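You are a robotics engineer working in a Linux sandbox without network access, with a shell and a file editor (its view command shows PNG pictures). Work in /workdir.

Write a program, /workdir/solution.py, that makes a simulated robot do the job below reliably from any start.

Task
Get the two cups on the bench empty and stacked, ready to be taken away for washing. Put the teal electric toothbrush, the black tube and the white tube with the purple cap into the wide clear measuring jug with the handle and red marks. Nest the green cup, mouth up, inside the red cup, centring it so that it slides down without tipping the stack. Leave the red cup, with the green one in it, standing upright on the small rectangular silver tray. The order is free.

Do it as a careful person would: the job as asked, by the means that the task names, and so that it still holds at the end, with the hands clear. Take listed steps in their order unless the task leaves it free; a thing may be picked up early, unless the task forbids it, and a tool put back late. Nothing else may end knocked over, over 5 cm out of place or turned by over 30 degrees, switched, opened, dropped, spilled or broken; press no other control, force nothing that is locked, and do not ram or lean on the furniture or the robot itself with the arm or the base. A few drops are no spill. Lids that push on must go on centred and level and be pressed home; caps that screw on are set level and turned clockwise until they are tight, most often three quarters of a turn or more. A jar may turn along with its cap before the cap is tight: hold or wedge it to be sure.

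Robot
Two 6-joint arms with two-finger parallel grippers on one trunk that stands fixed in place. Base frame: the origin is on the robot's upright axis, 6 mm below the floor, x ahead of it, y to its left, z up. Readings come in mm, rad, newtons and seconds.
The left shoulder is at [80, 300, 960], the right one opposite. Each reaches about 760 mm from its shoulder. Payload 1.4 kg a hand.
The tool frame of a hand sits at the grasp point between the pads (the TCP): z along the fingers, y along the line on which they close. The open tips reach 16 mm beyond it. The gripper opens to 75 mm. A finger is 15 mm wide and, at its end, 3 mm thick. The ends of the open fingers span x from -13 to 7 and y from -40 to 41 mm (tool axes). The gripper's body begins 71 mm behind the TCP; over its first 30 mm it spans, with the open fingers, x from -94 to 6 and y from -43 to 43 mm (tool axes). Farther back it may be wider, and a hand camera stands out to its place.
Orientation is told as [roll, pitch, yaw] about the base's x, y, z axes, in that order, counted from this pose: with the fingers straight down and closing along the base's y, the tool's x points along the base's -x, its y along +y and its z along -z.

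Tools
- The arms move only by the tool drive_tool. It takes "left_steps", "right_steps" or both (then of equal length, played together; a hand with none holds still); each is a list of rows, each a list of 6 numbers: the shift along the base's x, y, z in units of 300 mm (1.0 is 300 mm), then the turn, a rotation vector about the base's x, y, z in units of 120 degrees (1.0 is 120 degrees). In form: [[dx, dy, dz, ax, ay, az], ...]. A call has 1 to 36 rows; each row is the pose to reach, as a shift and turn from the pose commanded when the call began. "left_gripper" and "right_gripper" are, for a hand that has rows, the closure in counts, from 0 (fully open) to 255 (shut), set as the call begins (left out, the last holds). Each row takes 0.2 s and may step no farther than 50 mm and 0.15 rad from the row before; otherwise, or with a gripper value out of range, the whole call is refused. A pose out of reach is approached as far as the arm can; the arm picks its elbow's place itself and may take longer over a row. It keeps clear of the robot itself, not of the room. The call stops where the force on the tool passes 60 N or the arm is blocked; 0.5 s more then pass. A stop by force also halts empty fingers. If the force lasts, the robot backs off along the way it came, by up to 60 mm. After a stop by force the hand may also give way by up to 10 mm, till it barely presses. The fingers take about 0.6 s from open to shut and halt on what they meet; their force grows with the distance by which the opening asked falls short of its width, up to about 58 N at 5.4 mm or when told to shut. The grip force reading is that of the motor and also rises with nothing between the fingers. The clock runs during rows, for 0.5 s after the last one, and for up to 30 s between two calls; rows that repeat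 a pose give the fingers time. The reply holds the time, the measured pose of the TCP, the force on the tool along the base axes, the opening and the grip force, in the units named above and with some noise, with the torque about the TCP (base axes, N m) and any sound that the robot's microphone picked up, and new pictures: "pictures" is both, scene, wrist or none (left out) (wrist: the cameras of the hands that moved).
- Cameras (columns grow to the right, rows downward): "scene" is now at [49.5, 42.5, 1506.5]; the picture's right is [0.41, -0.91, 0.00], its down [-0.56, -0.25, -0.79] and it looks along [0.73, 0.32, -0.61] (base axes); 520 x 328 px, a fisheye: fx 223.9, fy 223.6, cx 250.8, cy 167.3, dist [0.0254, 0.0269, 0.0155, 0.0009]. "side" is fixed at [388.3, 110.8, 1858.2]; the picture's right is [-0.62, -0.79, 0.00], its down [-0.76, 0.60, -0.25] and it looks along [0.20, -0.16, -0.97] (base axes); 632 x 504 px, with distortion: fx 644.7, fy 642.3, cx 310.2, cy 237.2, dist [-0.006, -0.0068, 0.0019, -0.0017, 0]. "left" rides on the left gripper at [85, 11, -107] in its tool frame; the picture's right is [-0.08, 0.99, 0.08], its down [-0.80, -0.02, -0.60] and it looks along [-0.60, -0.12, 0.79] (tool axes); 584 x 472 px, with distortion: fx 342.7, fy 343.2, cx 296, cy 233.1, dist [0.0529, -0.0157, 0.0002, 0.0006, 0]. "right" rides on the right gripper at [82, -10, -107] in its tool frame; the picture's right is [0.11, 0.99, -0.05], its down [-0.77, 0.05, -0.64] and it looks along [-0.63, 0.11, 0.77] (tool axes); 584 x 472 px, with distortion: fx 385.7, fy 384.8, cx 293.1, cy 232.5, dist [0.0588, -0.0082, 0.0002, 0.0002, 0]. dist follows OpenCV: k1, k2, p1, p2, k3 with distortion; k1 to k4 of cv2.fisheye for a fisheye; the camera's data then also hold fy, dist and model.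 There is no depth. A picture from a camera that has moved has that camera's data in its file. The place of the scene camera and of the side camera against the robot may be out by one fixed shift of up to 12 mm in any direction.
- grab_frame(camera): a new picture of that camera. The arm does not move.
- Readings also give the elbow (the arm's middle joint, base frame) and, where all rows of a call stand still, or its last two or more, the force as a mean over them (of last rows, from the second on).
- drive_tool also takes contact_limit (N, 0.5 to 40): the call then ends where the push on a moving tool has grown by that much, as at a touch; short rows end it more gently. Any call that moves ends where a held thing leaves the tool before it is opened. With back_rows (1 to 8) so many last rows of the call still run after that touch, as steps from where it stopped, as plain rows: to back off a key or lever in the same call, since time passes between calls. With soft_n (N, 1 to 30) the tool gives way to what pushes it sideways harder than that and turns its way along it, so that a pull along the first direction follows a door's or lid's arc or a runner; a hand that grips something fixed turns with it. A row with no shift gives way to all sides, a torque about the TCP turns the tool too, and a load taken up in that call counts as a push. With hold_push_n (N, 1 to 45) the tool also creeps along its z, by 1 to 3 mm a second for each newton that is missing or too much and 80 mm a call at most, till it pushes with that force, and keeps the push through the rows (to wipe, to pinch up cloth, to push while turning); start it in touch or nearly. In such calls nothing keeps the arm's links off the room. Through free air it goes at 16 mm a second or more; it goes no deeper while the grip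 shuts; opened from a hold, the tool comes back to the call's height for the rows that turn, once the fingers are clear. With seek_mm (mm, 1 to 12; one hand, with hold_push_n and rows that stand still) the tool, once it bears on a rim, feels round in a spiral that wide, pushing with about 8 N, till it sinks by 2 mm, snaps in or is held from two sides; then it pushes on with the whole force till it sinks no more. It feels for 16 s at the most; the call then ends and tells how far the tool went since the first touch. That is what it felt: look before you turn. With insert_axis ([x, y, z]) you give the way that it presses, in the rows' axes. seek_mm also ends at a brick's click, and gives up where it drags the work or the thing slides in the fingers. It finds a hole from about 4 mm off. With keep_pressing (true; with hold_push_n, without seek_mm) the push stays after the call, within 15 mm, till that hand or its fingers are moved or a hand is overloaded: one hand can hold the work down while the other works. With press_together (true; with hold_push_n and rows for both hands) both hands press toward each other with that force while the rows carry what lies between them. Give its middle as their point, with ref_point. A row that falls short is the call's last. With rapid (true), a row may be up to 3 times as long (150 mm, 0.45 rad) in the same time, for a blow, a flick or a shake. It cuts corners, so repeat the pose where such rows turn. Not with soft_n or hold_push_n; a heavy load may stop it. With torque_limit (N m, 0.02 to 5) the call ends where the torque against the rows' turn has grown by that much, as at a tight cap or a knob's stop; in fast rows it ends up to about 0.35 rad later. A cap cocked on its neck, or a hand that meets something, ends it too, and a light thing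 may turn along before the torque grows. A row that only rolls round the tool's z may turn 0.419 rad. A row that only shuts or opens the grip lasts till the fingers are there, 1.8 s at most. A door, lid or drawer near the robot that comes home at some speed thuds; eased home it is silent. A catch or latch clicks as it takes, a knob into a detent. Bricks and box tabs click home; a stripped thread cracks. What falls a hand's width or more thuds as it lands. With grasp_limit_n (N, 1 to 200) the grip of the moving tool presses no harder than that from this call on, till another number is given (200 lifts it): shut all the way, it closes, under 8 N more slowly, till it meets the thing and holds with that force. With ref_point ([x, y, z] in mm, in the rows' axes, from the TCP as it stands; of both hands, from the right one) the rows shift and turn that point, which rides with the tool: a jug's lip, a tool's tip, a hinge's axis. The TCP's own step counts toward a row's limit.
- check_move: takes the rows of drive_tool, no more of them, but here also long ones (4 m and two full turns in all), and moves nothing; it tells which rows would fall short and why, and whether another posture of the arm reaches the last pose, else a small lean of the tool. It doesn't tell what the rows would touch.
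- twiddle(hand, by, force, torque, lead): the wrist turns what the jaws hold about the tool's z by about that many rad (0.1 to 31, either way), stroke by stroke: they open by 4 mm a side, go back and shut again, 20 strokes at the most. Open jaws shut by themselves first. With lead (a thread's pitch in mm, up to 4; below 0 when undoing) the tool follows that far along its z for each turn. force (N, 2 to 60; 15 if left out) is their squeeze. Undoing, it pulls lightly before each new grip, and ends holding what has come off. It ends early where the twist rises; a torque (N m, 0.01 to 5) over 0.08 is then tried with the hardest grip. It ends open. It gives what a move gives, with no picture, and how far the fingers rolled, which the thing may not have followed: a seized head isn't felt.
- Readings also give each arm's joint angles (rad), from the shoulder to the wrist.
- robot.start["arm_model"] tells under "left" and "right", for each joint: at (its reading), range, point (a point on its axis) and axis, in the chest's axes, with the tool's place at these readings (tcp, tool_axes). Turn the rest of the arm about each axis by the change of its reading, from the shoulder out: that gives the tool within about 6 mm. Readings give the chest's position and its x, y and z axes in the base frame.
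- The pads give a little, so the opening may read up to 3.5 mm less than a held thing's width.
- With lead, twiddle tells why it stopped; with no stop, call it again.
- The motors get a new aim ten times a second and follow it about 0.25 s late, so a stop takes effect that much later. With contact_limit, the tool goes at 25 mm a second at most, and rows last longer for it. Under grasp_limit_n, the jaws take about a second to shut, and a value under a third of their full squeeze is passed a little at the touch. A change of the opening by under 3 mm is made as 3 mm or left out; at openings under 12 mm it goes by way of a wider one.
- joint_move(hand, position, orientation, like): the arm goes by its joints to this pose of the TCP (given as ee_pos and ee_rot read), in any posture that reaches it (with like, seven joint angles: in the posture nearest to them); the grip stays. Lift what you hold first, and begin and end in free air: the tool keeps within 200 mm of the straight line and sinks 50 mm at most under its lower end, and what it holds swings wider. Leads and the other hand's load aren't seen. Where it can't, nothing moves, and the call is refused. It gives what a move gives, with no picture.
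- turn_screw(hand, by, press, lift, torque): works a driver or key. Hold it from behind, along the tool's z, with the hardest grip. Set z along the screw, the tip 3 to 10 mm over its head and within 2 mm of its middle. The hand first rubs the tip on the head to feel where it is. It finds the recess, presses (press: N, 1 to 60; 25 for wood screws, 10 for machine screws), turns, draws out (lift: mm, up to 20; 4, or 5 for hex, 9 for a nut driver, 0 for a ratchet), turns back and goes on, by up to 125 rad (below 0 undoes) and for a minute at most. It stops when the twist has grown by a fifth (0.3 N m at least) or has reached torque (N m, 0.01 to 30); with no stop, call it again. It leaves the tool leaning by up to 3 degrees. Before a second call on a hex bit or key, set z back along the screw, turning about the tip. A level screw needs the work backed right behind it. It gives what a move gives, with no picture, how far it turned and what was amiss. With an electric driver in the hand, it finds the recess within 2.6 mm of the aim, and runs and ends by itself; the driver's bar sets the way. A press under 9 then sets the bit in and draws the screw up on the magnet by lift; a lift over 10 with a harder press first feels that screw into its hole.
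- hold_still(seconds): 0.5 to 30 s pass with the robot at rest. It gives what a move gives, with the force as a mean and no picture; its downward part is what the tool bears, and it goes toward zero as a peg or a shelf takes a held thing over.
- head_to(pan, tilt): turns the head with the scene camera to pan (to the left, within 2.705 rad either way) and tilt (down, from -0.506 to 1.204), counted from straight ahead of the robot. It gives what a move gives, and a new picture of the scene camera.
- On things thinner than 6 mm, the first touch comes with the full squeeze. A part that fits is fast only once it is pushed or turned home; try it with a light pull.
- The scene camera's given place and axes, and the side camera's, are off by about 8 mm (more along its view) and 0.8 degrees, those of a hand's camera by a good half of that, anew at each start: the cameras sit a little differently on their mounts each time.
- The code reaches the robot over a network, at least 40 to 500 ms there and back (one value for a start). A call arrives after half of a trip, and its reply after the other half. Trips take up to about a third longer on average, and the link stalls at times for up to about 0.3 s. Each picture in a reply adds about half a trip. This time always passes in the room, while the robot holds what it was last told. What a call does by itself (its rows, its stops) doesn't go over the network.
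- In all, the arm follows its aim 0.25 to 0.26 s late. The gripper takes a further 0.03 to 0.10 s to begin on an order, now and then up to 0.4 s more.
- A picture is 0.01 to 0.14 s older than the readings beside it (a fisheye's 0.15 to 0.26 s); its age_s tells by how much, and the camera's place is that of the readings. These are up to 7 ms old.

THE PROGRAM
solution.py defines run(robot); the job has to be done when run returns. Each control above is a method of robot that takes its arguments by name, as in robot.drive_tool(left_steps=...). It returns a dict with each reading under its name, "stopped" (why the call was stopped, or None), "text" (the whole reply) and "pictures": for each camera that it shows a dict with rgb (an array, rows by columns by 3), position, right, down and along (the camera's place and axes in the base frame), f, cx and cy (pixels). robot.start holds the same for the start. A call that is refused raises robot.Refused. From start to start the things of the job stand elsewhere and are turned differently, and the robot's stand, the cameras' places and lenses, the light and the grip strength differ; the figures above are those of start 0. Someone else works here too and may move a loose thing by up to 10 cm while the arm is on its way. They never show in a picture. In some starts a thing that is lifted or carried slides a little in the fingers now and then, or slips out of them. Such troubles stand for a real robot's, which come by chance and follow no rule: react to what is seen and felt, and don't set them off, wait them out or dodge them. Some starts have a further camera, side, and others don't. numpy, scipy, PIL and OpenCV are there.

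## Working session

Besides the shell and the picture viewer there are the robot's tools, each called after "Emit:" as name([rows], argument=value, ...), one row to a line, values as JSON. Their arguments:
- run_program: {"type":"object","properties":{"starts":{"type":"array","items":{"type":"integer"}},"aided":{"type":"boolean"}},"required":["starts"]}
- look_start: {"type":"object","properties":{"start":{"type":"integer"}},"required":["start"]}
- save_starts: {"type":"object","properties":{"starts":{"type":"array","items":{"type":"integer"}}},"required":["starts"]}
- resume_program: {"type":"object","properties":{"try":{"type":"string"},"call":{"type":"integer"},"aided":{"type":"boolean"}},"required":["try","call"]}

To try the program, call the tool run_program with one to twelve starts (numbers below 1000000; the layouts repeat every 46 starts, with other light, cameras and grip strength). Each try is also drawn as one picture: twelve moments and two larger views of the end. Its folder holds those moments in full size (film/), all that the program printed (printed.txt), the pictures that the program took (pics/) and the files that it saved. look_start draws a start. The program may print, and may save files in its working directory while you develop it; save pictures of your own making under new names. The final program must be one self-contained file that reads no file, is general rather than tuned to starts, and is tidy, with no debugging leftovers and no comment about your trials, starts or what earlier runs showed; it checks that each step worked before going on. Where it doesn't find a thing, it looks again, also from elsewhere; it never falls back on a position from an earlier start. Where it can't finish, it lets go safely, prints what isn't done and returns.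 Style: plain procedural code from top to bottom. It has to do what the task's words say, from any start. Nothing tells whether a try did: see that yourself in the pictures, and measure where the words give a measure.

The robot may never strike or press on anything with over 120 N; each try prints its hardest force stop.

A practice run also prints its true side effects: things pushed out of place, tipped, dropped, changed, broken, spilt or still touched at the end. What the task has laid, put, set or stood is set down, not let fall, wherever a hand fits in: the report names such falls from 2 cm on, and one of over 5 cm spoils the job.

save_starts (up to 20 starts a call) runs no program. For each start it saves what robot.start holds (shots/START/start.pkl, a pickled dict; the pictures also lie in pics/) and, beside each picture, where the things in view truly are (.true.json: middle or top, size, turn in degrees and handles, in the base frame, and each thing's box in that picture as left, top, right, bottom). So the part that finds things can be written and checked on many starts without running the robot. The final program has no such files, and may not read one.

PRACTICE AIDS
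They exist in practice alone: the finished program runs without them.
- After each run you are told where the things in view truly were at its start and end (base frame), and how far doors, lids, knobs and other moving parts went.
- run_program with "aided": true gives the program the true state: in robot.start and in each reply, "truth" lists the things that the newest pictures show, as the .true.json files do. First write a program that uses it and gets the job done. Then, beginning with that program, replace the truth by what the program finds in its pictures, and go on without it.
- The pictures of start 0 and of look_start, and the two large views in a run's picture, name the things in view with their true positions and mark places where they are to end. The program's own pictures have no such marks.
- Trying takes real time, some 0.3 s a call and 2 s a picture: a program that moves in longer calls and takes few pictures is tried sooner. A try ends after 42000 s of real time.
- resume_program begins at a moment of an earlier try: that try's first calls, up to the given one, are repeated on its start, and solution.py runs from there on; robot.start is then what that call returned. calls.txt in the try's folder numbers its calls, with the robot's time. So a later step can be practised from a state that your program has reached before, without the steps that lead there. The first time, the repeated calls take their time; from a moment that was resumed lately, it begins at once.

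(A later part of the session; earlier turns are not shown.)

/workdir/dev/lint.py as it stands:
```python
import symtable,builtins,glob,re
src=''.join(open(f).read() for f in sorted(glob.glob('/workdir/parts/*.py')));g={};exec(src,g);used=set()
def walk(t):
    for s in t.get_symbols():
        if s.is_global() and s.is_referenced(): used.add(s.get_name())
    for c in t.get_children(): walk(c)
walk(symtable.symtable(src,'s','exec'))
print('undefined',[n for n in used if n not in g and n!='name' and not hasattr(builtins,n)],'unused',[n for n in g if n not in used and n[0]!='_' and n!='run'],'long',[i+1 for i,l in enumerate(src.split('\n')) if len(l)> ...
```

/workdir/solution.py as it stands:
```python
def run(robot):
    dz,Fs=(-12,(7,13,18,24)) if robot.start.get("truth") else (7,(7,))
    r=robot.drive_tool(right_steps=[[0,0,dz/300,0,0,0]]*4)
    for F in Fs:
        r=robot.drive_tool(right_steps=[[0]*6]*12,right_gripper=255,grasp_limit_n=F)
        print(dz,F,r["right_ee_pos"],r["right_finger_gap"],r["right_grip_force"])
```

```bash
cd /workdir && ls && ls parts dev runs && wc -l parts/*.py && cat dev/build.sh && cat parts/1_head.py parts/2_*.py
```

```text
cache
dev
parts
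pics
runs
shots
solution.py
start0
dev:
al2.py
ard.py
ba.py
build.sh
cal0.py
cal_eval.py
design.py
errfit.py
explore2.py
explore_base.py
fingers.py
fric.py
geo.py
kin.py
lin.py
lint.py
mont.py
moves.py
off.py
plan_test.py
replay.py
route_test.py
shape2.py
show.py
slides.py
sub.py
surveys.py
tab.py
tr.py
wrap.py
zoom.py

parts:
1_head.py
2_shapes.py
3_pictures.py
4_find.py
5_plan.py
6_move.py
7_act.py

runs:
003_start0
004_start0
004_start1
004_start2
004_start3
005_start0
005_start1
005_start13
005_start17
005_start2
005_start24
005_start29
005_start3
005_start34
005_start4
005_start5
005_start7
006_start0
007_start0
008_start0
009_start0
010_start1
010_start2
010_start3
011_start1
011_start2
012_start2
012_start3
013_start0
013_start1
013_start2
013_start3
014_start0
014_start1
015_start1
015_start6
016_start17
016_start2
016_start20
016_start3
016_start4
016_start5
016_start7
016_start8
017_start4
018_start4
019_start10
019_start11
019_start12
019_start13
019_start14
019_start9
020_start10
020_start11
020_start12
020_start13
020_start14
020_start15
020_start16
020_start18
020_start19
020_start21
020_start22
020_start9
021_start11
022_start11
023_start11
024_start11
025_start11
026_start11
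027_start11
  253 parts/1_head.py
  100 parts/2_shapes.py
  182 parts/3_pictures.py
  175 parts/4_find.py
  333 parts/5_plan.py
  133 parts/6_move.py
  359 parts/7_act.py
 1535 total
#!/bin/bash
# build.sh [final | "python config: _DROP={WHITE:(15,250)};_ONLY=CONTENTS"]
cd /workdir; cat parts/*.py > solution.py; [ "$1" = final ] || sed "s/^#CONFIG/$1/" dev/wrap.py >> solution.py; python3 -c "exec(open('solution.py').read())" && wc -l solution.py
python3 dev/lint.py
"""Put the toothbrush and both tubes into the jug, then stack the two cups on the tray.

The hand cameras first survey the bench. That calibrates both arms and locates the things, by fitting
their outlines to the pictures. Then one arm moves a thing at a time while the other arm watches.

Lengths are in mm. A pose is a 4 x 4 matrix in the base frame; a thing's origin is the middle of its foot.
"""
import itertools
from collections import Counter

import cv2
import numpy as np
from scipy.sparse.csgraph import dijkstra
from scipy.spatial import Delaunay, KDTree
from scipy.spatial.transform import Rotation

# ---------------------------------------------------------------- the robot

HANDS = {"left": 1, "right": -1}
OTHER = {"left": "right", "right": "left"}
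UPPER_ARM, FOREARM, WRIST_LINK, ELBOW_ZERO = 264.0, 252.3, 74.0, 0.24
WRIST_TO_TCP = np.array([44.0, 0.0, 166.4])
JOINT_LOW = np.array([-2.0, -1.5, 0.45, -1.535, -1.535, -2.055])
JOINT_HIGH = np.array([2.0, 2.0, 2.9, 1.535, 1.535, 2.055])
# How far the command has to lead each joint against friction, going back and going forth; and against a load.
LEAD = np.radians([[-0.18, -0.8, -0.5, -0.3, -0.28, -0.28], [0.2, 0.5, 0.4, 0.38, 0.3, 0.3]])
LOAD_LEAD = np.radians([0, -0.45, -0.35, -1.1, 0, 0])
BACKLASH = np.radians([0.14, 0.03, 0.01, 0.02, 0.045, 0.03])  # how far each link trails its motor
JOINT_LEVER = np.array([550, 500, 400, 300, 250, 250])  # how far the hand or its load goes per rad
# The usual errors of the six joints; then, each as a turn and a shift, of the camera's mount and the arm's base.
ERROR_SPREAD = np.array([0.002, 0.008, 0.008, 0.04, 0.035, 0.04, 0.005, 0.005, 0.006, 0.4, 0.3, 0.4,
                         0.0016, 0.001, 0, 0.5, 1, 1.4])
LEAST_MATCHES, LEAST_MEETING = 12, 400  # features in a pair of pictures, and in a good calibration
PAST_FINGERS = 0.22  # how far off a hand camera's axis its view is clear of the fingers
EMPTY_GAP, FULL_GAP, ARM_RADIUS, TRUNK_RADIUS = 1.0, 75.0, 52.0, 130.0

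# Poses of the left hand (x, y, z, heading, pitch from straight down, roll); the right hand mirrors them.
RAISED = (310, 300, 990, 0, 0, 0)
HOME = (365, 290, 1085, -25, 25, 0)
SURVEY = [(320, 380, 1000, 10, 50, 50), (330, 450, 1040, -40, 55, -50), (490, 400, 1200, -35, 58, 68), HOME,
          (430, 100, 1160, -80, 57, -85), (330, 20, 1000, -30, 55, -85), (310, 60, 1010, 25, 52, 0),
          (350, 80, 1050, 5, 22, 10), (390, 70, 1110, -15, 37, 85)]

# Convex pieces of a finger, as corners (x, z, thickness) in the tool frame.
FINGER = [[(4, 16, 3), (-6, 16, 3), (5, -5, 5), (-23, -5, 5)],
          [(5, -5, 5), (-23, -5, 5), (5, -54, 22), (-70, -54, 22)],
          [(5, -53, 24), (-92, -53, 24), (5, -67, 24), (-92, -67, 24)]]
# The two straight edges of an open finger that the hand's own camera sees against the room.
FINGER_EDGES = np.array([[(-9, 37.5, 12), (-34.2, 37.5, -25)], [(5, 46.7, -12), (5, 61.2, -48)]])

# ---------------------------------------------------------------- the things

BRUSH, BLACK, WHITE = "toothbrush", "black tube", "white tube"
RED, GREEN, JUG, HANDLE, TRAY = "red cup", "green cup", "jug", "jug handle", "tray"
CONTENTS, TUBES, CUPS, CLEAR = (WHITE, BRUSH, BLACK), (WHITE, BLACK), (RED, GREEN), (JUG, HANDLE, TRAY)
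CONTAINERS = (GREEN, RED, JUG, TRAY)
THINGS = (RED, GREEN, BLACK, BRUSH, WHITE, JUG, TRAY)
SEATS = {WHITE: JUG, BRUSH: JUG, BLACK: JUG, RED: TRAY, GREEN: RED}  # what goes where, in the order of the work
SURE = {RED: 0.25, GREEN: 0.15, BLACK: 0.25, BRUSH: 0.25, WHITE: 0.25, JUG: 0.28, TRAY: 0.35}  # least score of a fit
COLOURS = ["red", "green", "teal", "black", "white", "purple"]

# Cross-sections from the foot up: height, half length, half width, colour above that height.
SECTIONS = {
    GREEN: [(0, 28, 28, "green"), (2, 29, 29, "green"), (85, 34.3, 34.3, None)],
    RED: [(0, 34.5, 34.5, "red"), (2, 35.6, 35.6, "red"), (95, 38.4, 38.4, None)],
    BRUSH: [(0, 14.5, 14.5, "teal"), (108, 14.2, 14.2, "teal"), (134, 8.7, 8.7, "teal"), (141, 4, 4, "teal"),
            (193, 3.3, 3.3, "white"), (198, 6, 6, "white"), (207, 5, 5, None)],
    BLACK: [(0, 19, 19, "black"), (25, 20, 20, "black"), (80, 21.8, 16, "black"), (190, 28.6, 0.9, None)],
    WHITE: [(0, 16, 16, "purple"), (17, 17, 17, "white"), (40, 18, 16.8, "white"), (70, 20.2, 13.4, "white"),
            (100, 22.5, 7.8, "white"), (126, 24.3, 1.5, None)],
    JUG: [(0, 47.5, 47.5, None), (145, 55, 55, None)],
    HANDLE: [(30, 5, 9, None), (120, 5, 9, None)],
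    TRAY: [(0, 75, 43.5, None), (12.5, 73, 44, None)],
}
HANDLE_REACH, BRUSH_HEAD = 94.5, 193.0
WALL, FLOOR = 3.0, {GREEN: 5.0, RED: 5.0, JUG: 5.0, TRAY: 3.0}
SEARCH_AREA = (420, 820, -520, 460)
BENCH_HEIGHTS = range(780, 870, 10)

GRIP_HEIGHTS = {WHITE: {110: 0, 117: 1}, BLACK: {155: 0, 175: 0.5}, BRUSH: {153: 0, 163: 0, 178: 0}}  # with their costs
PINCH_DEPTH = {RED: 18.0, GREEN: 12.0}  # how far the fingers reach below a cup's rim
GRIP_FORCE = {WHITE: 15, BLACK: 20, BRUSH: 25, RED: 35, GREEN: 35}
GRASP_SPARE, RELEASE_SPARE = 22.0, 9.0  # how much wider than the thing the fingers open
FALLS = {WHITE: range(0, 31, 5), GREEN: range(12, 36, 2)}  # what may be left to slide where the fingers don't fit in
STOP_COST = 4.0  # of setting a thing down on its way, to take it anew
PATIENCE = 6  # failed steps after which a thing is given up
FAR = 50  # gaps beyond this all count alike

UP = np.array([0.0, 0.0, 1.0])

arms = {}  # per hand: its readings, its commanded pose, its calibration and what it holds
poses = {}  # per thing: where it was last seen
unsure = set()  # the things that have to be sought anew
troubles = Counter()  # per thing: how often a step with it has failed
room = {}  # the height of the bench, and how far it is known to extend


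class Trouble(Exception):
    """A step did not work."""


# ---------------------------------------------------------------- poses

def shift(offset):
    offset = np.asarray(offset, float)
    pose = np.tile(np.eye(4), offset.shape[:-1] + (1, 1))
    pose[..., :3, 3] = offset
    return pose


def turn(axis, angle):
    i, j = {"x": (1, 2), "y": (2, 0), "z": (0, 1)}[axis]
    pose = np.tile(np.eye(4), np.shape(angle) + (1, 1))
    pose[..., i, i] = pose[..., j, j] = np.cos(angle)
    pose[..., j, i] = np.sin(angle)
    pose[..., i, j] = -np.sin(angle)
    return pose


def apply(pose, points):
    return points @ np.swapaxes(pose[..., :3, :3], -1, -2) + pose[..., None, :3, 3]


def nudged(pose, step):
    """The pose turned about its own origin by step[:3] and shifted by step[3:], in base axes."""
    moved = shift(pose[:3, 3] + step[3:6])
    moved[:3, :3] = Rotation.from_rotvec(step[:3]).as_matrix() @ pose[:3, :3]
    return moved


def step_between(start, end):
    return np.r_[Rotation.from_matrix(end[:3, :3] @ start[:3, :3].T).as_rotvec(), end[:3, 3] - start[:3, 3]]


def norm(vectors):
    return np.linalg.norm(vectors, axis=-1)


def unit(vectors):
    return vectors / (norm(vectors)[..., None] + 1e-9)


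def distance(pose, other):
    return norm(pose[..., :3, 3] - other[..., :3, 3])


def on_axis(pose, z):
    """The point at this height on a thing's axis, or those at several."""
    return pose[:3, 3] + np.multiply.outer(z, pose[:3, 2])


def tilt(pose):
    return np.degrees(np.arccos(np.clip(pose[..., 2, 2], -1, 1)))


def pointing(heading, pitch, roll=0.0):
    """A tool attitude, from angles in degrees."""
    return turn("z", np.radians(heading)) @ turn("y", np.pi - np.radians(pitch)) @ turn("z", np.radians(roll))


STANDOFF = shift(-60 * UP)  # from a grasp back to where the hand's straight approach begins


# ---------------------------------------------------------------- kinematics

def chain(hand, joints):
    """Shoulder, elbow, end of the forearm and wrist centre, and the pose of the tool."""
    q = np.moveaxis(joints, -1, 0)
    out = np.stack([np.cos(q[0]), np.sin(q[0]), 0 * q[0]], -1)
    points = [[60, 300 * HANDS[hand], 960] + 20 * out]
    slopes = [q[1], q[1] + q[2] - ELBOW_ZERO, q[1] + q[2] + q[3]]
    for length, slope in zip((UPPER_ARM, FOREARM, WRIST_LINK), slopes):
        slope = np.asarray(slope)[..., None]
        points.append(points[-1] + length * (np.sin(slope) * out + np.cos(slope) * [0, 0, 1]))
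    attitude = turn("z", q[0]) @ turn("y", slopes[2]) @ turn("x", q[4]) @ turn("z", q[5])
    return np.stack(points, -2), shift(points[-1]) @ attitude @ shift(WRIST_TO_TCP)


def forward(hand, joints):
    return chain(hand, joints)[1]


def inverse(hand, pose):
    """Joints for a tool pose. Out of reach, the elbow comes out straighter than its limit."""
    wrist = (pose @ shift(-WRIST_TO_TCP))[..., :3, 3] - [60, 300 * HANDS[hand], 960]
    heading = np.arctan2(wrist[..., 1], wrist[..., 0])
    local = turn("z", -heading) @ pose
    slope = np.arctan2(local[..., 0, 2], local[..., 2, 2]) % (2 * np.pi)
    out = np.hypot(wrist[..., 0], wrist[..., 1]) - 20 - WRIST_LINK * np.sin(slope)
    up = wrist[..., 2] - WRIST_LINK * np.cos(slope)
    bend = np.arccos(np.clip((out ** 2 + up ** 2 - UPPER_ARM ** 2 - FOREARM ** 2) / (2 * UPPER_ARM * FOREARM), -1, 1))
    shoulder = np.arctan2(out, up) - np.arctan2(FOREARM * np.sin(bend), UPPER_ARM + FOREARM * np.cos(bend))
    return np.stack([heading, shoulder, bend + ELBOW_ZERO, slope - shoulder - bend - ELBOW_ZERO,
                     -np.arcsin(np.clip(local[..., 1, 2], -1, 1)), np.arctan2(local[..., 1, 0], local[..., 1, 1])], -1)


def joint_room(joints):
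    """The least angle to a joint's limit; 150 mm of spare reach count as one rad."""
    bends = np.cos((JOINT_LOW[2] - ELBOW_ZERO) / 2) - np.cos((joints[..., 2] - ELBOW_ZERO) / 2)
    return np.minimum(np.minimum(joints - JOINT_LOW, JOINT_HIGH - joints).min(-1), (UPPER_ARM + FOREARM) * bends / 150)


def joint_error(hand, joints):
    """True minus read joint angles: the calibrated offsets, and the sag under the arm's own weight."""
    slope = joints[..., 1:4].sum(-1)
    sag = np.zeros(joints.shape)
    sag[..., 1] = 0.45 + 0.17 * np.sin(joints[..., 1])
    sag[..., 2] = 0.9 - 0.23 * joints[..., 2]
    sag[..., 3] = 0.43 * np.sin(slope) - 0.25 * joints[..., 3]
    sag[..., 4] = 0.5 * np.cos(slope) * np.sin(joints[..., 4])
    return arms[hand]["errors"][:6] + np.radians(sag)


def base_pose(hand, errors):
    """The pose of an arm's base. The robot's own calibration sets it so that the TCP is right round its rest pose."""
    rest = shift([400, 300 * HANDS[hand], 890])
    corners = box(*[(-70, 70)] * 3)
    joints = inverse(hand, rest @ shift(corners) @ pointing(0, 0))
    reached = forward(hand, joints + joint_error(hand, joints))[:, :3, 3]
    correction = Rotation.align_vectors(corners, reached - reached.mean(0))[0].as_rotvec()
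    return nudged(rest, errors + [*correction, 0, 0, 0]) @ shift(-reached.mean(0))


def set_errors(hand, errors):
    arms[hand]["errors"] = errors
    arms[hand]["base"] = base_pose(hand, errors[12:])


def tool_at(hand, joints, way=0):
    """The true tool pose at these readings; way is the direction in which each joint moved last."""
    return arms[hand]["base"] @ forward(hand, joints + joint_error(hand, joints) - BACKLASH * way)


def links_at(hand, joints):
    return apply(arms[hand]["base"], chain(hand, joints + joint_error(hand, joints))[0])


def tool_now(hand):
    return tool_at(hand, arms[hand]["joints"], arms[hand]["way"])


def joints_for(hand, pose):
    """The readings at which the tool truly has this pose."""
    joints = inverse(hand, np.linalg.inv(arms[hand]["base"]) @ pose)
    return joints - joint_error(hand, joints)


def posture(hand, named):
    x, y, z, heading, pitch, roll = named
    side = HANDS[hand]
    return inverse(hand, shift([x, side * y, z]) @ pointing(side * heading, pitch, side * roll))


# ---------------------------------------------------------------- shapes

def height(name):
    return SECTIONS[name][-1][0]


def half_axes(name, z):
    heights, lengths, widths, _ = zip(*SECTIONS[name])
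    return np.interp(z, heights, lengths), np.interp(z, heights, widths)


def colour_at(name, z):
    """Index into COLOURS, or -1 for clear and shiny things."""
    colour = [section[3] for section in SECTIONS[name][:-1] if section[0] <= max(z, SECTIONS[name][0][0])][-1]
    return COLOURS.index(colour) if colour else -1


def ring(name, z, count=48):
    """Points round a thing's cross-section."""
    length, width = half_axes(name, z)
    angle = np.arange(count) * 2 * np.pi / count
    x, y = np.cos(angle), np.sin(angle)
    squareness = (np.abs(x) ** 16 + np.abs(y) ** 16) ** (1 / 16) if name == TRAY else 1
    return np.c_[length * x / squareness, width * y / squareness, np.full(count, z)]


def lowest(name, pose):
    """The height of a thing's lowest point at this pose, or at each of several."""
    return apply(pose, np.concatenate([ring(name, section[0], 16) for section in SECTIONS[name]]))[..., 2].min(-1)


def build_edges(name):
    """The edges of a thing's mesh: middle, vector, normals of the two faces, colour, and whether on the rim."""
    heights = [section[0] for section in SECTIONS[name]]
    levels = np.unique(np.concatenate([np.linspace(a, b, 2 + int((b - a) / 6)) for a, b in zip(heights, heights[1:])]))
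    rings = [ring(name, z) for z in levels]
    grid = np.array([rings[0] * [0, 0, 1]] + rings + [rings[-1] * [0, 0, 1]])
    ahead = np.roll(grid, -1, 1)
    faces = unit(np.cross(ahead[1:] - grid[:-1], grid[1:] - ahead[:-1]))
    upright = (grid[1:-2], grid[2:-1], faces[1:-1], np.roll(faces, 1, 1)[1:-1])
    level = (grid[1:-1], ahead[1:-1], faces[:-1], faces[1:])
    start, end, face, other = (np.concatenate(pair).reshape(-1, 3) for pair in zip(upright, level))
    middle = (start + end) / 2
    return {"middle": middle, "vector": end - start, "face": face, "other": other,
            "colour": np.array([colour_at(name, z) for z in middle[:, 2]]), "rim": middle[:, 2] == heights[-1]}


EDGES = {name: build_edges(name) for name in SECTIONS}


def outline(name, pose, eye):
    """A thing's outline as seen from the eye: points, outward normals, tangents and colours."""
    edges = EDGES[name]
    sight = edges["middle"] - (eye - pose[:3, 3]) @ pose[:3, :3]
    shown = (sight * edges["face"]).sum(1) * (sight * edges["other"]).sum(1) < 0
    if name in (JUG, TRAY):
        shown |= edges["rim"]
    normals = unit(np.cross(sight[shown], edges["vector"][shown]))
    normals *= np.sign((normals * (edges["face"] + edges["other"])[shown]).sum(1))[:, None]
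    return (apply(pose, edges["middle"][shown]), normals @ pose[:3, :3].T,
            edges["vector"][shown] @ pose[:3, :3].T, edges["colour"][shown])


def box(xs, ys, zs):
    return np.array(list(itertools.product(xs, ys, zs)), float)


def hand_pieces(gap):
    """Convex pieces in the tool frame: the fingers, the plate, the motors, the camera's stalk and the camera."""
    fingers = [np.array([(x, side * (gap / 2 + y), z) for x, z, thick in piece for y in (0, thick)])
               for piece in FINGER for side in (1, -1)]
    return fingers + [box((-94, 6), (-44, 44), (-85, -66)), box((-85, -17), (-31, 31), (-195, -85)),
                      box((-17, 70), (-10, 10), (-124, -112)), box((60, 91), (-22, 22), (-131, -101))]


def arm_pieces(hand, joints, gap):
    """Convex pieces of the whole arm in the base frame."""
    points, tool = links_at(hand, joints), tool_at(hand, joints)
    ball = 45 * unit(box((-1, 0, 1), (-1, 0, 1), (-1, 0, 1)))
    return [apply(tool, piece) for piece in hand_pieces(gap)] + [np.r_[a + ball, b + ball]
                                                                 for a, b in zip(points, points[1:])]


def gap_to(name, pose, points):
    """Distance from points to a thing's material, below zero within it."""
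    x, y, z = np.moveaxis((points - pose[:3, 3]) @ pose[:3, :3], -1, 0)
    length, width = half_axes(name, z)
    if name == TRAY:
        side = np.maximum(np.abs(x) - length, np.abs(y) - width)
    elif name == HANDLE:
        side, z = np.maximum(np.abs(x + 18) - 24, np.abs(y) - 12), z - 15
    else:
        side = np.hypot(np.maximum(np.abs(x) - (length - width), 0), y) - width
    ends = np.maximum(z - height(name), -z)
    gap = np.where((side > 0) & (ends > 0), np.hypot(side, ends), np.maximum(side, ends))
    if name in FLOOR:
        gap = np.maximum(gap, np.minimum(-side - WALL, z - FLOOR[name]))
    return gap
```

```bash
cd /workdir && cat parts/3_*.py parts/4_*.py
```

```text
# ---------------------------------------------------------------- pictures

def make_view(hand, picture):
    """A hand camera's picture, with the state of both arms when it was taken."""
    told = shift(picture["position"])
    told[:3, :3] = Rotation.from_matrix(np.array([picture[k] for k in ("right", "down", "along")]).T).as_matrix()
    return {"hand": hand, "rgb": np.ascontiguousarray(picture["rgb"], np.uint8),
            "lens": np.array([[picture["f"], 0, picture["cx"]], [0, picture.get("fy", picture["f"]), picture["cy"]],
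                              [0, 0, 1]], float),
            "dist": np.array(picture.get("dist", np.zeros(5)), float),
            "mount": np.linalg.inv(forward(hand, arms[hand]["joints"])) @ told,
            "way": arms[hand]["way"], "arms": {h: (arm["joints"], arm["gap"]) for h, arm in arms.items()}}


def camera_mount(view):
    """The true pose of a view's camera in the tool frame."""
    arm = arms[view["hand"]]
    return nudged(np.eye(4), arm["errors"][6:12]) @ shift(arm["camera_offset"]) @ view["mount"]


def camera_pose(view):
    hand = view["hand"]
    return tool_at(hand, view["arms"][hand][0], view["way"]) @ camera_mount(view)


def project(view, points):
    """Pixels and depths of points in the base frame."""
    x, y, depth = np.moveaxis((points - view["pose"][:3, 3]) @ view["pose"][:3, :3], -1, 0)
    x, y = x / np.maximum(depth, 5), y / np.maximum(depth, 5)
    k1, k2, p1, p2, k3 = view["dist"]
    r2 = np.minimum(x * x + y * y, 2)
    radial = 1 + r2 * (k1 + r2 * (k2 + r2 * k3)) + 2 * (p1 * y + p2 * x)
    (fx, _, cx), (_, fy, cy), _ = view["lens"]
    return np.stack([cx + fx * (x * radial + p2 * r2), cy + fy * (y * radial + p1 * r2)], -1), depth


def sample(image, pixels):
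    """Image values at a two-dimensional array of pixels; zero outside the image."""
    return cv2.remap(image, pixels.astype(np.float32), None, cv2.INTER_LINEAR)


def draw_depth(view, depth_map, pieces):
    """The depth map with these convex pieces drawn in, each at its least depth."""
    drawn = np.full(depth_map.shape, 1e4, np.float32)
    for pixels, depth in sorted((project(view, piece) for piece in pieces), key=lambda shown: -shown[1].min()):
        if depth.min() > 10:
            hull = cv2.convexHull(np.int32(pixels.round()))
            cv2.fillConvexPoly(drawn, hull, depth.min())
            cv2.polylines(drawn, [hull], True, depth.min(), 3)
    return np.minimum(depth_map, drawn)


def cover(view, name):
    """Depth map of all that may hide the named thing: the arms and the other opaque things."""
    pieces = [apply(pose, np.r_[ring(other, low[0], 16), ring(other, high[0], 16)])
              for other, pose in poses.items() if other != name and other not in CLEAR
              for low, high in zip(SECTIONS[other], SECTIONS[other][1:])]
    return draw_depth(view, view["depth"], pieces)


def in_sight(depth_map, pixels, depth):
    rows, columns = depth_map.shape
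    x, y = np.moveaxis(np.int32(pixels.round()), -1, 0)
    inside = (depth > 30) & (x > 2) & (y > 2) & (x < columns - 3) & (y < rows - 3)
    return inside & (depth < depth_map[y * inside, x * inside])


def ramp(value, low, high):
    return np.clip((value - low) / (high - low), 0, 1)


def white_balance(views):
    """Channel gains that make the brightest unclipped parts of these pictures grey."""
    pixels = np.concatenate([view["rgb"][::4, ::4].reshape(-1, 3) for view in views])
    pixels = pixels[pixels.max(1) < 250]
    white = pixels[pixels.min(1) >= np.percentile(pixels.min(1), 98)].mean(0)
    return np.float32(white.mean() / white)


def develop(view):
    """Add to a view its colour maps and its edge map."""
    image = cv2.GaussianBlur(np.float32(view["rgb"]), (0, 0), 0.7) * arms[view["hand"]]["gains"]
    hue, saturation, value = cv2.split(cv2.cvtColor(image / 255, cv2.COLOR_RGB2HSV))

    def near(middle, width):
        return ramp(np.abs((hue - middle + 180) % 360 - 180), width + 5, width - 5)

    vivid = ramp(saturation, 0.15, 0.28) * ramp(saturation * value, 0.03, 0.07)
    view["colours"] = np.uint8(255 * np.stack([
        near(357, 17) * ramp(saturation, 0.5, 0.7) * vivid, near(105, 50) * vivid, near(187, 32) * vivid,
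        ramp(value, 0.42, 0.26) * ramp(saturation * value, 0.18, 0.1),
        ramp(saturation, 0.3, 0.15) * ramp(value, 0.4, 0.55), near(300, 42) * vivid], -1))

    # Edge strength against its surroundings, with the edge's direction as a doubled angle.
    dx, dy = (cv2.Scharr(image, -1, *order, scale=1 / 32) for order in ((1, 0), (0, 1)))
    xx, xy, yy = (cv2.GaussianBlur((a * b).mean(2), (0, 0), 0.7) for a, b in ((dx, dx), (dx, dy), (dy, dy)))
    scale = cv2.dilate(xx + yy, np.ones((5, 5))) + 2 + 2 * np.percentile(xx + yy, 30)
    view["edges"] = np.stack([(xx - yy) / scale, 2 * xy / scale], -1).astype(np.float32)
    return view


def situate(view):
    """Add to a view its camera's true pose and the depth map of the arms."""
    hand = view["hand"]
    view["pose"] = camera_pose(view)
    pieces = arm_pieces(hand, *view["arms"][hand])[:7] + arm_pieces(OTHER[hand], *view["arms"][OTHER[hand]])
    view["depth"] = draw_depth(view, np.full(view["rgb"].shape[:2], 1e4, np.float32), pieces)
    return view


def doubled(direction):
    """Cosine and sine of twice the angle of a direction, which is the same for its opposite."""
    x, y = np.moveaxis(unit(direction), -1, 0)
    return np.stack([x * x - y * y, 2 * x * y], -1)


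def find_camera_offset(views):
    """How far a hand's camera sits from its told place, by the edges of the fingers, which stay put in its views."""
    edges = np.mean([view["edges"] for view in views], 0)
    ends = np.r_[FINGER_EDGES, FINGER_EDGES * [1, -1, 1]]
    points, offset = np.linspace(ends[:, 0], ends[:, 1], 30, axis=1), np.zeros(3)
    for blur, span in ((4, 18), (1.5, 3.5), (0.7, 0.7)):
        offsets = offset + box(*[np.linspace(-span, span, 17)] * 3)
        pixels = project({**views[0], "pose": views[0]["mount"]}, points - offsets[:, None, None])[0]
        along = doubled(np.gradient(pixels, axis=2)).reshape(len(offsets), -1, 2)
        found = sample(cv2.GaussianBlur(edges, (0, 0), blur), pixels.reshape(along.shape))
        offset = offsets[(found * along).sum((1, 2)).argmin()]
    return offset


def match_features(views):
    """Features seen in two views: the numbers of both views, and both rays in their cameras' frames."""
    sift = cv2.SIFT_create(contrastThreshold=0.02, enable_precise_upscale=True)
    features = {}
    for k, view in enumerate(views):
        points, looks = sift.detectAndCompute(cv2.cvtColor(view["rgb"], cv2.COLOR_RGB2GRAY), None)
        if len(points) >= LEAST_MATCHES:
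            flat = cv2.undistortPoints(np.array([[point.pt] for point in points]), view["lens"], view["dist"])[:, 0]
            features[k] = np.c_[flat, np.ones(len(flat))], np.sqrt(looks / looks.sum(1, keepdims=True))
    matches = [(np.zeros(0, int), np.zeros(0, int), np.zeros((0, 3)), np.zeros((0, 3)))]
    for i, j in itertools.combinations(features, 2):
        unlike = 1 - features[i][1] @ features[j][1].T
        best = unlike.argmin(1)
        first, second = np.partition(unlike, 1, 1)[:, :2].T
        a, b = features[i][0], features[j][0][best]
        mutual = unlike.min(0)[best] == first
        on_gripper = norm(a - b) < 0.006
        good = np.flatnonzero(mutual & (first < 0.6 * second) & ~on_gripper)
        if len(good) >= LEAST_MATCHES:
            agree = cv2.findEssentialMat(a[good, :2], b[good, :2], np.eye(3), cv2.RANSAC, 0.999, 0.003, 200)[1]
            good = good[np.flatnonzero(agree)]
        if len(good) >= LEAST_MATCHES:
            matches.append((np.full(len(good), i), np.full(len(good), j), unit(a[good]), unit(b[good])))
    return [np.concatenate(column) for column in zip(*matches)]


def calibrate(views):
    """Find the errors of both arms at which the rays to the same features meet. Tells how many then do."""
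    first, second, first_rays, second_rays = match_features(views)

    def misses(errors):
        for hand, own in zip(HANDS, errors.reshape(2, -1)):
            set_errors(hand, own * ERROR_SPREAD)
        cameras = np.array([camera_pose(view) for view in views])
        a = np.einsum("nij,nj->ni", cameras[first, :3, :3], first_rays)
        b = np.einsum("nij,nj->ni", cameras[second, :3, :3], second_rays)
        baseline = cameras[first, :3, 3] - cameras[second, :3, 3]
        plane = np.cross(a, baseline)
        return 1000 * (plane * b).sum(1) / (np.hypot(norm(plane), norm(np.cross(b, baseline))) + 1e-9)

    guess = np.zeros(2 * len(ERROR_SPREAD))
    identity = np.eye(len(guess))
    for tolerance in (56, 34, 22, 14, 8, 5.5, 4, 3, 2):  # in mrad
        miss = misses(guess)
        slopes = np.array([(misses(guess + 1e-3 * axis) - miss) / 1e-3 for axis in identity])
        for _ in range(8):
            weighted = slopes / (tolerance ** 2 + miss ** 2) ** 1.5
            step = -np.linalg.solve(weighted @ slopes.T + identity, weighted @ miss + guess)
            guess, miss = guess + step, miss + step @ slopes
    return (np.abs(misses(guess)) < 3).sum()


# ---------------------------------------------------------------- finding things

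def measure_outline(name, pose, view, depth_map, reach):
    """Seek the true edge across each visible outline point, about reach mm either way.

    Gives the points, their normals, the mm to the edge, its weight, and the visible and the matching length.
    """
    points, normals, tangents, colours = outline(name, pose, view["pose"][:3, 3])
    (pixels, outward, along), depths = project(view, np.array([points, points + normals, points + tangents]))
    seen = in_sight(depth_map, pixels, depths[0])
    if seen.sum() < 6:
        return None
    outward, along, pixels, colours = (outward - pixels)[seen], (along - pixels)[seen], pixels[seen], colours[seen]
    pixel = 1 / np.median(norm(outward))
    reach = max(reach, 1.3 * pixel)
    offsets = np.linspace(-2.5, 2.5, 2 * int(3.5 * reach / pixel) + 1) * reach
    line = pixels[:, None] + offsets[:, None] * outward[:, None]
    strength = np.maximum(-(sample(view["edges"], line) * doubled(along)[:, None]).sum(-1), 0)
    if colours[0] >= 0:
        beside = 2.5 * unit(outward)[:, None]
        within, beyond = (sample(view["colours"], line + side * beside)[np.arange(len(line)), :, colours] / 255
                          for side in (-1, 1))
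        strength *= np.sqrt((0.1 + 0.9 * within) * (1 - 0.7 * beyond))
    belief = strength ** 3 * np.exp(-0.5 * (offsets / reach) ** 2) + 1e-6
    offset = belief @ offsets / belief.sum(1)
    variance = belief @ offsets ** 2 / belief.sum(1) - offset ** 2
    length = norm(along) * pixel
    weight = np.minimum(length / 6, 1) * ramp(belief.max(1), 0, 0.3) / (variance + pixel ** 2)
    on_edge = strength[:, np.abs(offsets) <= pixel].max(1)
    return points[seen], normals[seen], offset, weight, length.sum(), length @ on_edge


def fit(name, start, views, freedom, reach=6.0):
    """Fit a thing's outline to the views. Each row of freedom is a step that it may well have taken from the start.

    Each view may be off by a small shift of its own. Gives the pose, and a score from 0 to 1.
    """
    views = [view for view in views if measure_outline(name, start, view, view["depth"], 0)]
    depth_maps = [cover(view, name) for view in views]
    count = len(freedom)
    state = np.zeros(count + 3 * len(views))
    for stage in (1, 0.8, 0.6, 0.45, 0.3, 0.2, 0.1, 0):
        pose = nudged(start, state[:count] @ freedom)
        matrix, vector, visible, matching = np.eye(len(state)), -state, 0, 0
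        for k, (view, depth_map) in enumerate(zip(views, depth_maps)):
            own, slack = slice(count + 3 * k, count + 3 * k + 3), 0.3 + distance(view["pose"], start) / 400
            found = measure_outline(name, shift(slack * state[own]) @ pose, view, depth_map, stage * reach)
            if found:
                points, normals, offset, weight, length, matched = found
                slopes = np.zeros((len(points), len(state)))
                slopes[:, :count] = np.c_[np.cross(points - pose[:3, 3], normals), normals] @ freedom.T
                slopes[:, own] = slack * normals
                matrix += slopes.T * weight @ slopes
                vector += slopes.T * weight @ offset
                visible, matching = visible + length, matching + matched
        state += np.linalg.solve(matrix, vector)
    return nudged(start, state[:count] @ freedom), matching / (visible + 40)


def resting_freedom(name, slide, lean=0.0, rise=1.5):
    """The freedom of a thing that is not held, from mm and degrees."""
    return np.diag([*np.radians([lean, lean, 2 * slide * (name in (*TUBES, TRAY))]), slide, slide, rise])


def held_freedom(pose, tool):
    """The freedom of a thing between the fingers: above all, it may swing about their pads and slide down."""
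    turns = np.r_[np.radians([[2], [8], [2]]) * tool[:3, :3].T, [0.08 * pose[:3, 2]]]
    return np.r_[np.c_[turns, np.cross(turns, pose[:3, 3] - tool[:3, 3])], np.diag([0, 0, 0, 2, 2, 5])[3:]]


def slice_evidence(views, depth_maps, grid):
    """Over a level grid of points: the mean colour maps and the mean edge, turned into the grid's plane."""
    total, count = np.zeros(grid.shape[:2] + (len(COLOURS) + 2,), np.float32), np.ones(grid.shape[:2])
    for view, depth_map in zip(views, depth_maps):
        pixels, depth = project(view, grid)
        seen = in_sight(depth_map, pixels, depth)
        edge = sample(cv2.GaussianBlur(view["edges"], (0, 0), 1), pixels)[seen]
        angle = np.arctan2(edge[:, 1], edge[:, 0]) / 2
        normal = np.c_[np.cos(angle), np.sin(angle)]
        normal = np.stack([(np.gradient(pixels, axis=k)[seen] * normal).sum(1) for k in (0, 1)], -1)
        total[seen] += np.c_[sample(view["colours"], pixels)[seen] / 255, norm(edge)[:, None] * doubled(normal)]
        count += seen
    return total / np.float32(count[..., None])


def probes(name, attitude):
    """Points of a thing so turned, each with the evidence expected there: its colours, and edges on its top."""
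    channels = np.eye(len(COLOURS) + 2)
    found = []
    if tilt(attitude) < 1 and name != BRUSH:
        rim = apply(attitude, ring(name, height(name), 32))
        edges = -doubled((np.roll(rim, 1, 0) - np.roll(rim, -1, 0))[:, :2]) @ channels[-2:]
        found += list(zip(rim, edges / len(rim)))
    if name not in CLEAR:
        across = attitude[:3, 1]
        sides = [across, -across, np.cross(across, UP), np.cross(UP, across)][:4 if tilt(attitude) < 45 else 2]
        for z, side in itertools.product(np.array([0.07, 0.35, 0.6, 0.9]) * height(name), sides):
            colour, (length, width) = channels[colour_at(name, z)], half_axes(name, z)
            found.append((on_axis(attitude, z) + 0.7 * width * side, colour / 16))
            found.append((on_axis(attitude, z) + (length + 12) * side, -colour / 24))
    return found


def search(name, views, attitudes, area, count=4):
    """The likeliest poses of a thing in the area, with one of these attitudes (which include its height)."""
    cell, border = 2.5, 90 if tilt(attitudes[0]) > 1 else 36
    xs, ys = (np.arange(low - cell * border, high + cell * border, cell) for low, high in (area[:2], area[2:]))
    depth_maps = [cover(view, name) for view in views]
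    slices = {}
    scores = np.zeros((len(attitudes), len(xs) - 2 * border, len(ys) - 2 * border), np.float32)
    for score, attitude in zip(scores, attitudes):
        for point, expected in probes(name, attitude):
            z = round(point[2])
            if z not in slices:
                grid = np.stack(np.meshgrid(xs, ys, [z], indexing="ij"), -1)[:, :, 0]
                slices[z] = np.moveaxis(slice_evidence(views, depth_maps, grid), -1, 0).copy()
            i, j = border + np.int32(np.round(point[:2] / cell))
            for k in np.flatnonzero(expected):
                score += expected[k] * slices[z][k, i:i + score.shape[0], j:j + score.shape[1]]
    found = []
    for _ in range(count):
        k, i, j = np.unravel_index(scores.argmax(), scores.shape)
        found.append((scores[k, i, j], shift([xs[i + border], ys[j + border], 0]) @ attitudes[k]))
        scores[:, max(i - 5, 0):i + 6, max(j - 5, 0):j + 6] = -1
    return [pose for score, pose in found if score >= 0.6 * found[0][0]]


def standing(name, z):
    """The attitudes in which a thing can stand at this height."""
    step = {TRAY: 4, BLACK: 15, WHITE: 15}.get(name, 180)
    return shift([0, 0, z]) @ turn("z", np.radians(np.arange(0, 180, step)))


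def leaning(z):
    """The attitudes in which a thing at this height can lean on a rim."""
    headings = turn("z", np.radians(np.arange(0, 360, 20)))
    return np.concatenate([shift(z * UP) @ headings @ turn("y", np.radians(lean)) for lean in (12, 22, 32)])


def lying(name):
    """The attitudes in which a thing can lie on the bench."""
    headings = turn("z", np.radians(np.arange(0, 360, 7.5)))
    return shift((room["bench"] + SECTIONS[name][1][1]) * UP) @ headings @ turn("y", np.pi / 2)


def best_fit(name, starts, views, freedom):
    return max((fit(name, start, views, freedom) for start in starts), key=lambda result: result[1], default=(None, 0))


def is_nested(views):
    """Whether the views from above show green in the red cup's mouth, and all the red rim round it."""
    top, shares = height(RED), []
    mouth = ring(RED, top - 2, 24) * [0.3, 0.3, 1]
    rims = [ring(RED, top + up, 24) * [scale, scale, 1] for up in (-3, 0, 3) for scale in (0.9, 0.95, 1)]
    for view in views:
        pixels, depth = project(view, apply(poses[RED], np.array([mouth, *rims])))
        if unit(view["pose"][:3, 3] - on_axis(poses[RED], top))[2] > 0.25:
            seen, colours = in_sight(view["depth"], pixels, depth).all(0), sample(view["colours"], pixels) / 255
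            if seen.mean() > 0.7:
                shares.append([colours[0, seen, colour_at(GREEN, 0)].mean(),
                               colours[1:, seen, colour_at(RED, 0)].max(0).mean()])
    return bool(shares) and all(np.median(shares, 0) > [0.4, 0.7])


def find_handle(views):
    """The pose of the jug's handle: where, round the jug, its outline matches best."""
    depth_maps = [cover(view, HANDLE) for view in views]

    def score(pose):
        found = [measure_outline(HANDLE, pose, view, depth_map, 0) for view, depth_map in zip(views, depth_maps)]
        return sum(one[5] for one in found if one) / (200 + sum(one[4] for one in found if one))

    return max(poses[JUG] @ turn("z", np.radians(np.arange(0, 360, 1.5))) @ shift([HANDLE_REACH, 0, 0]), key=score)
```

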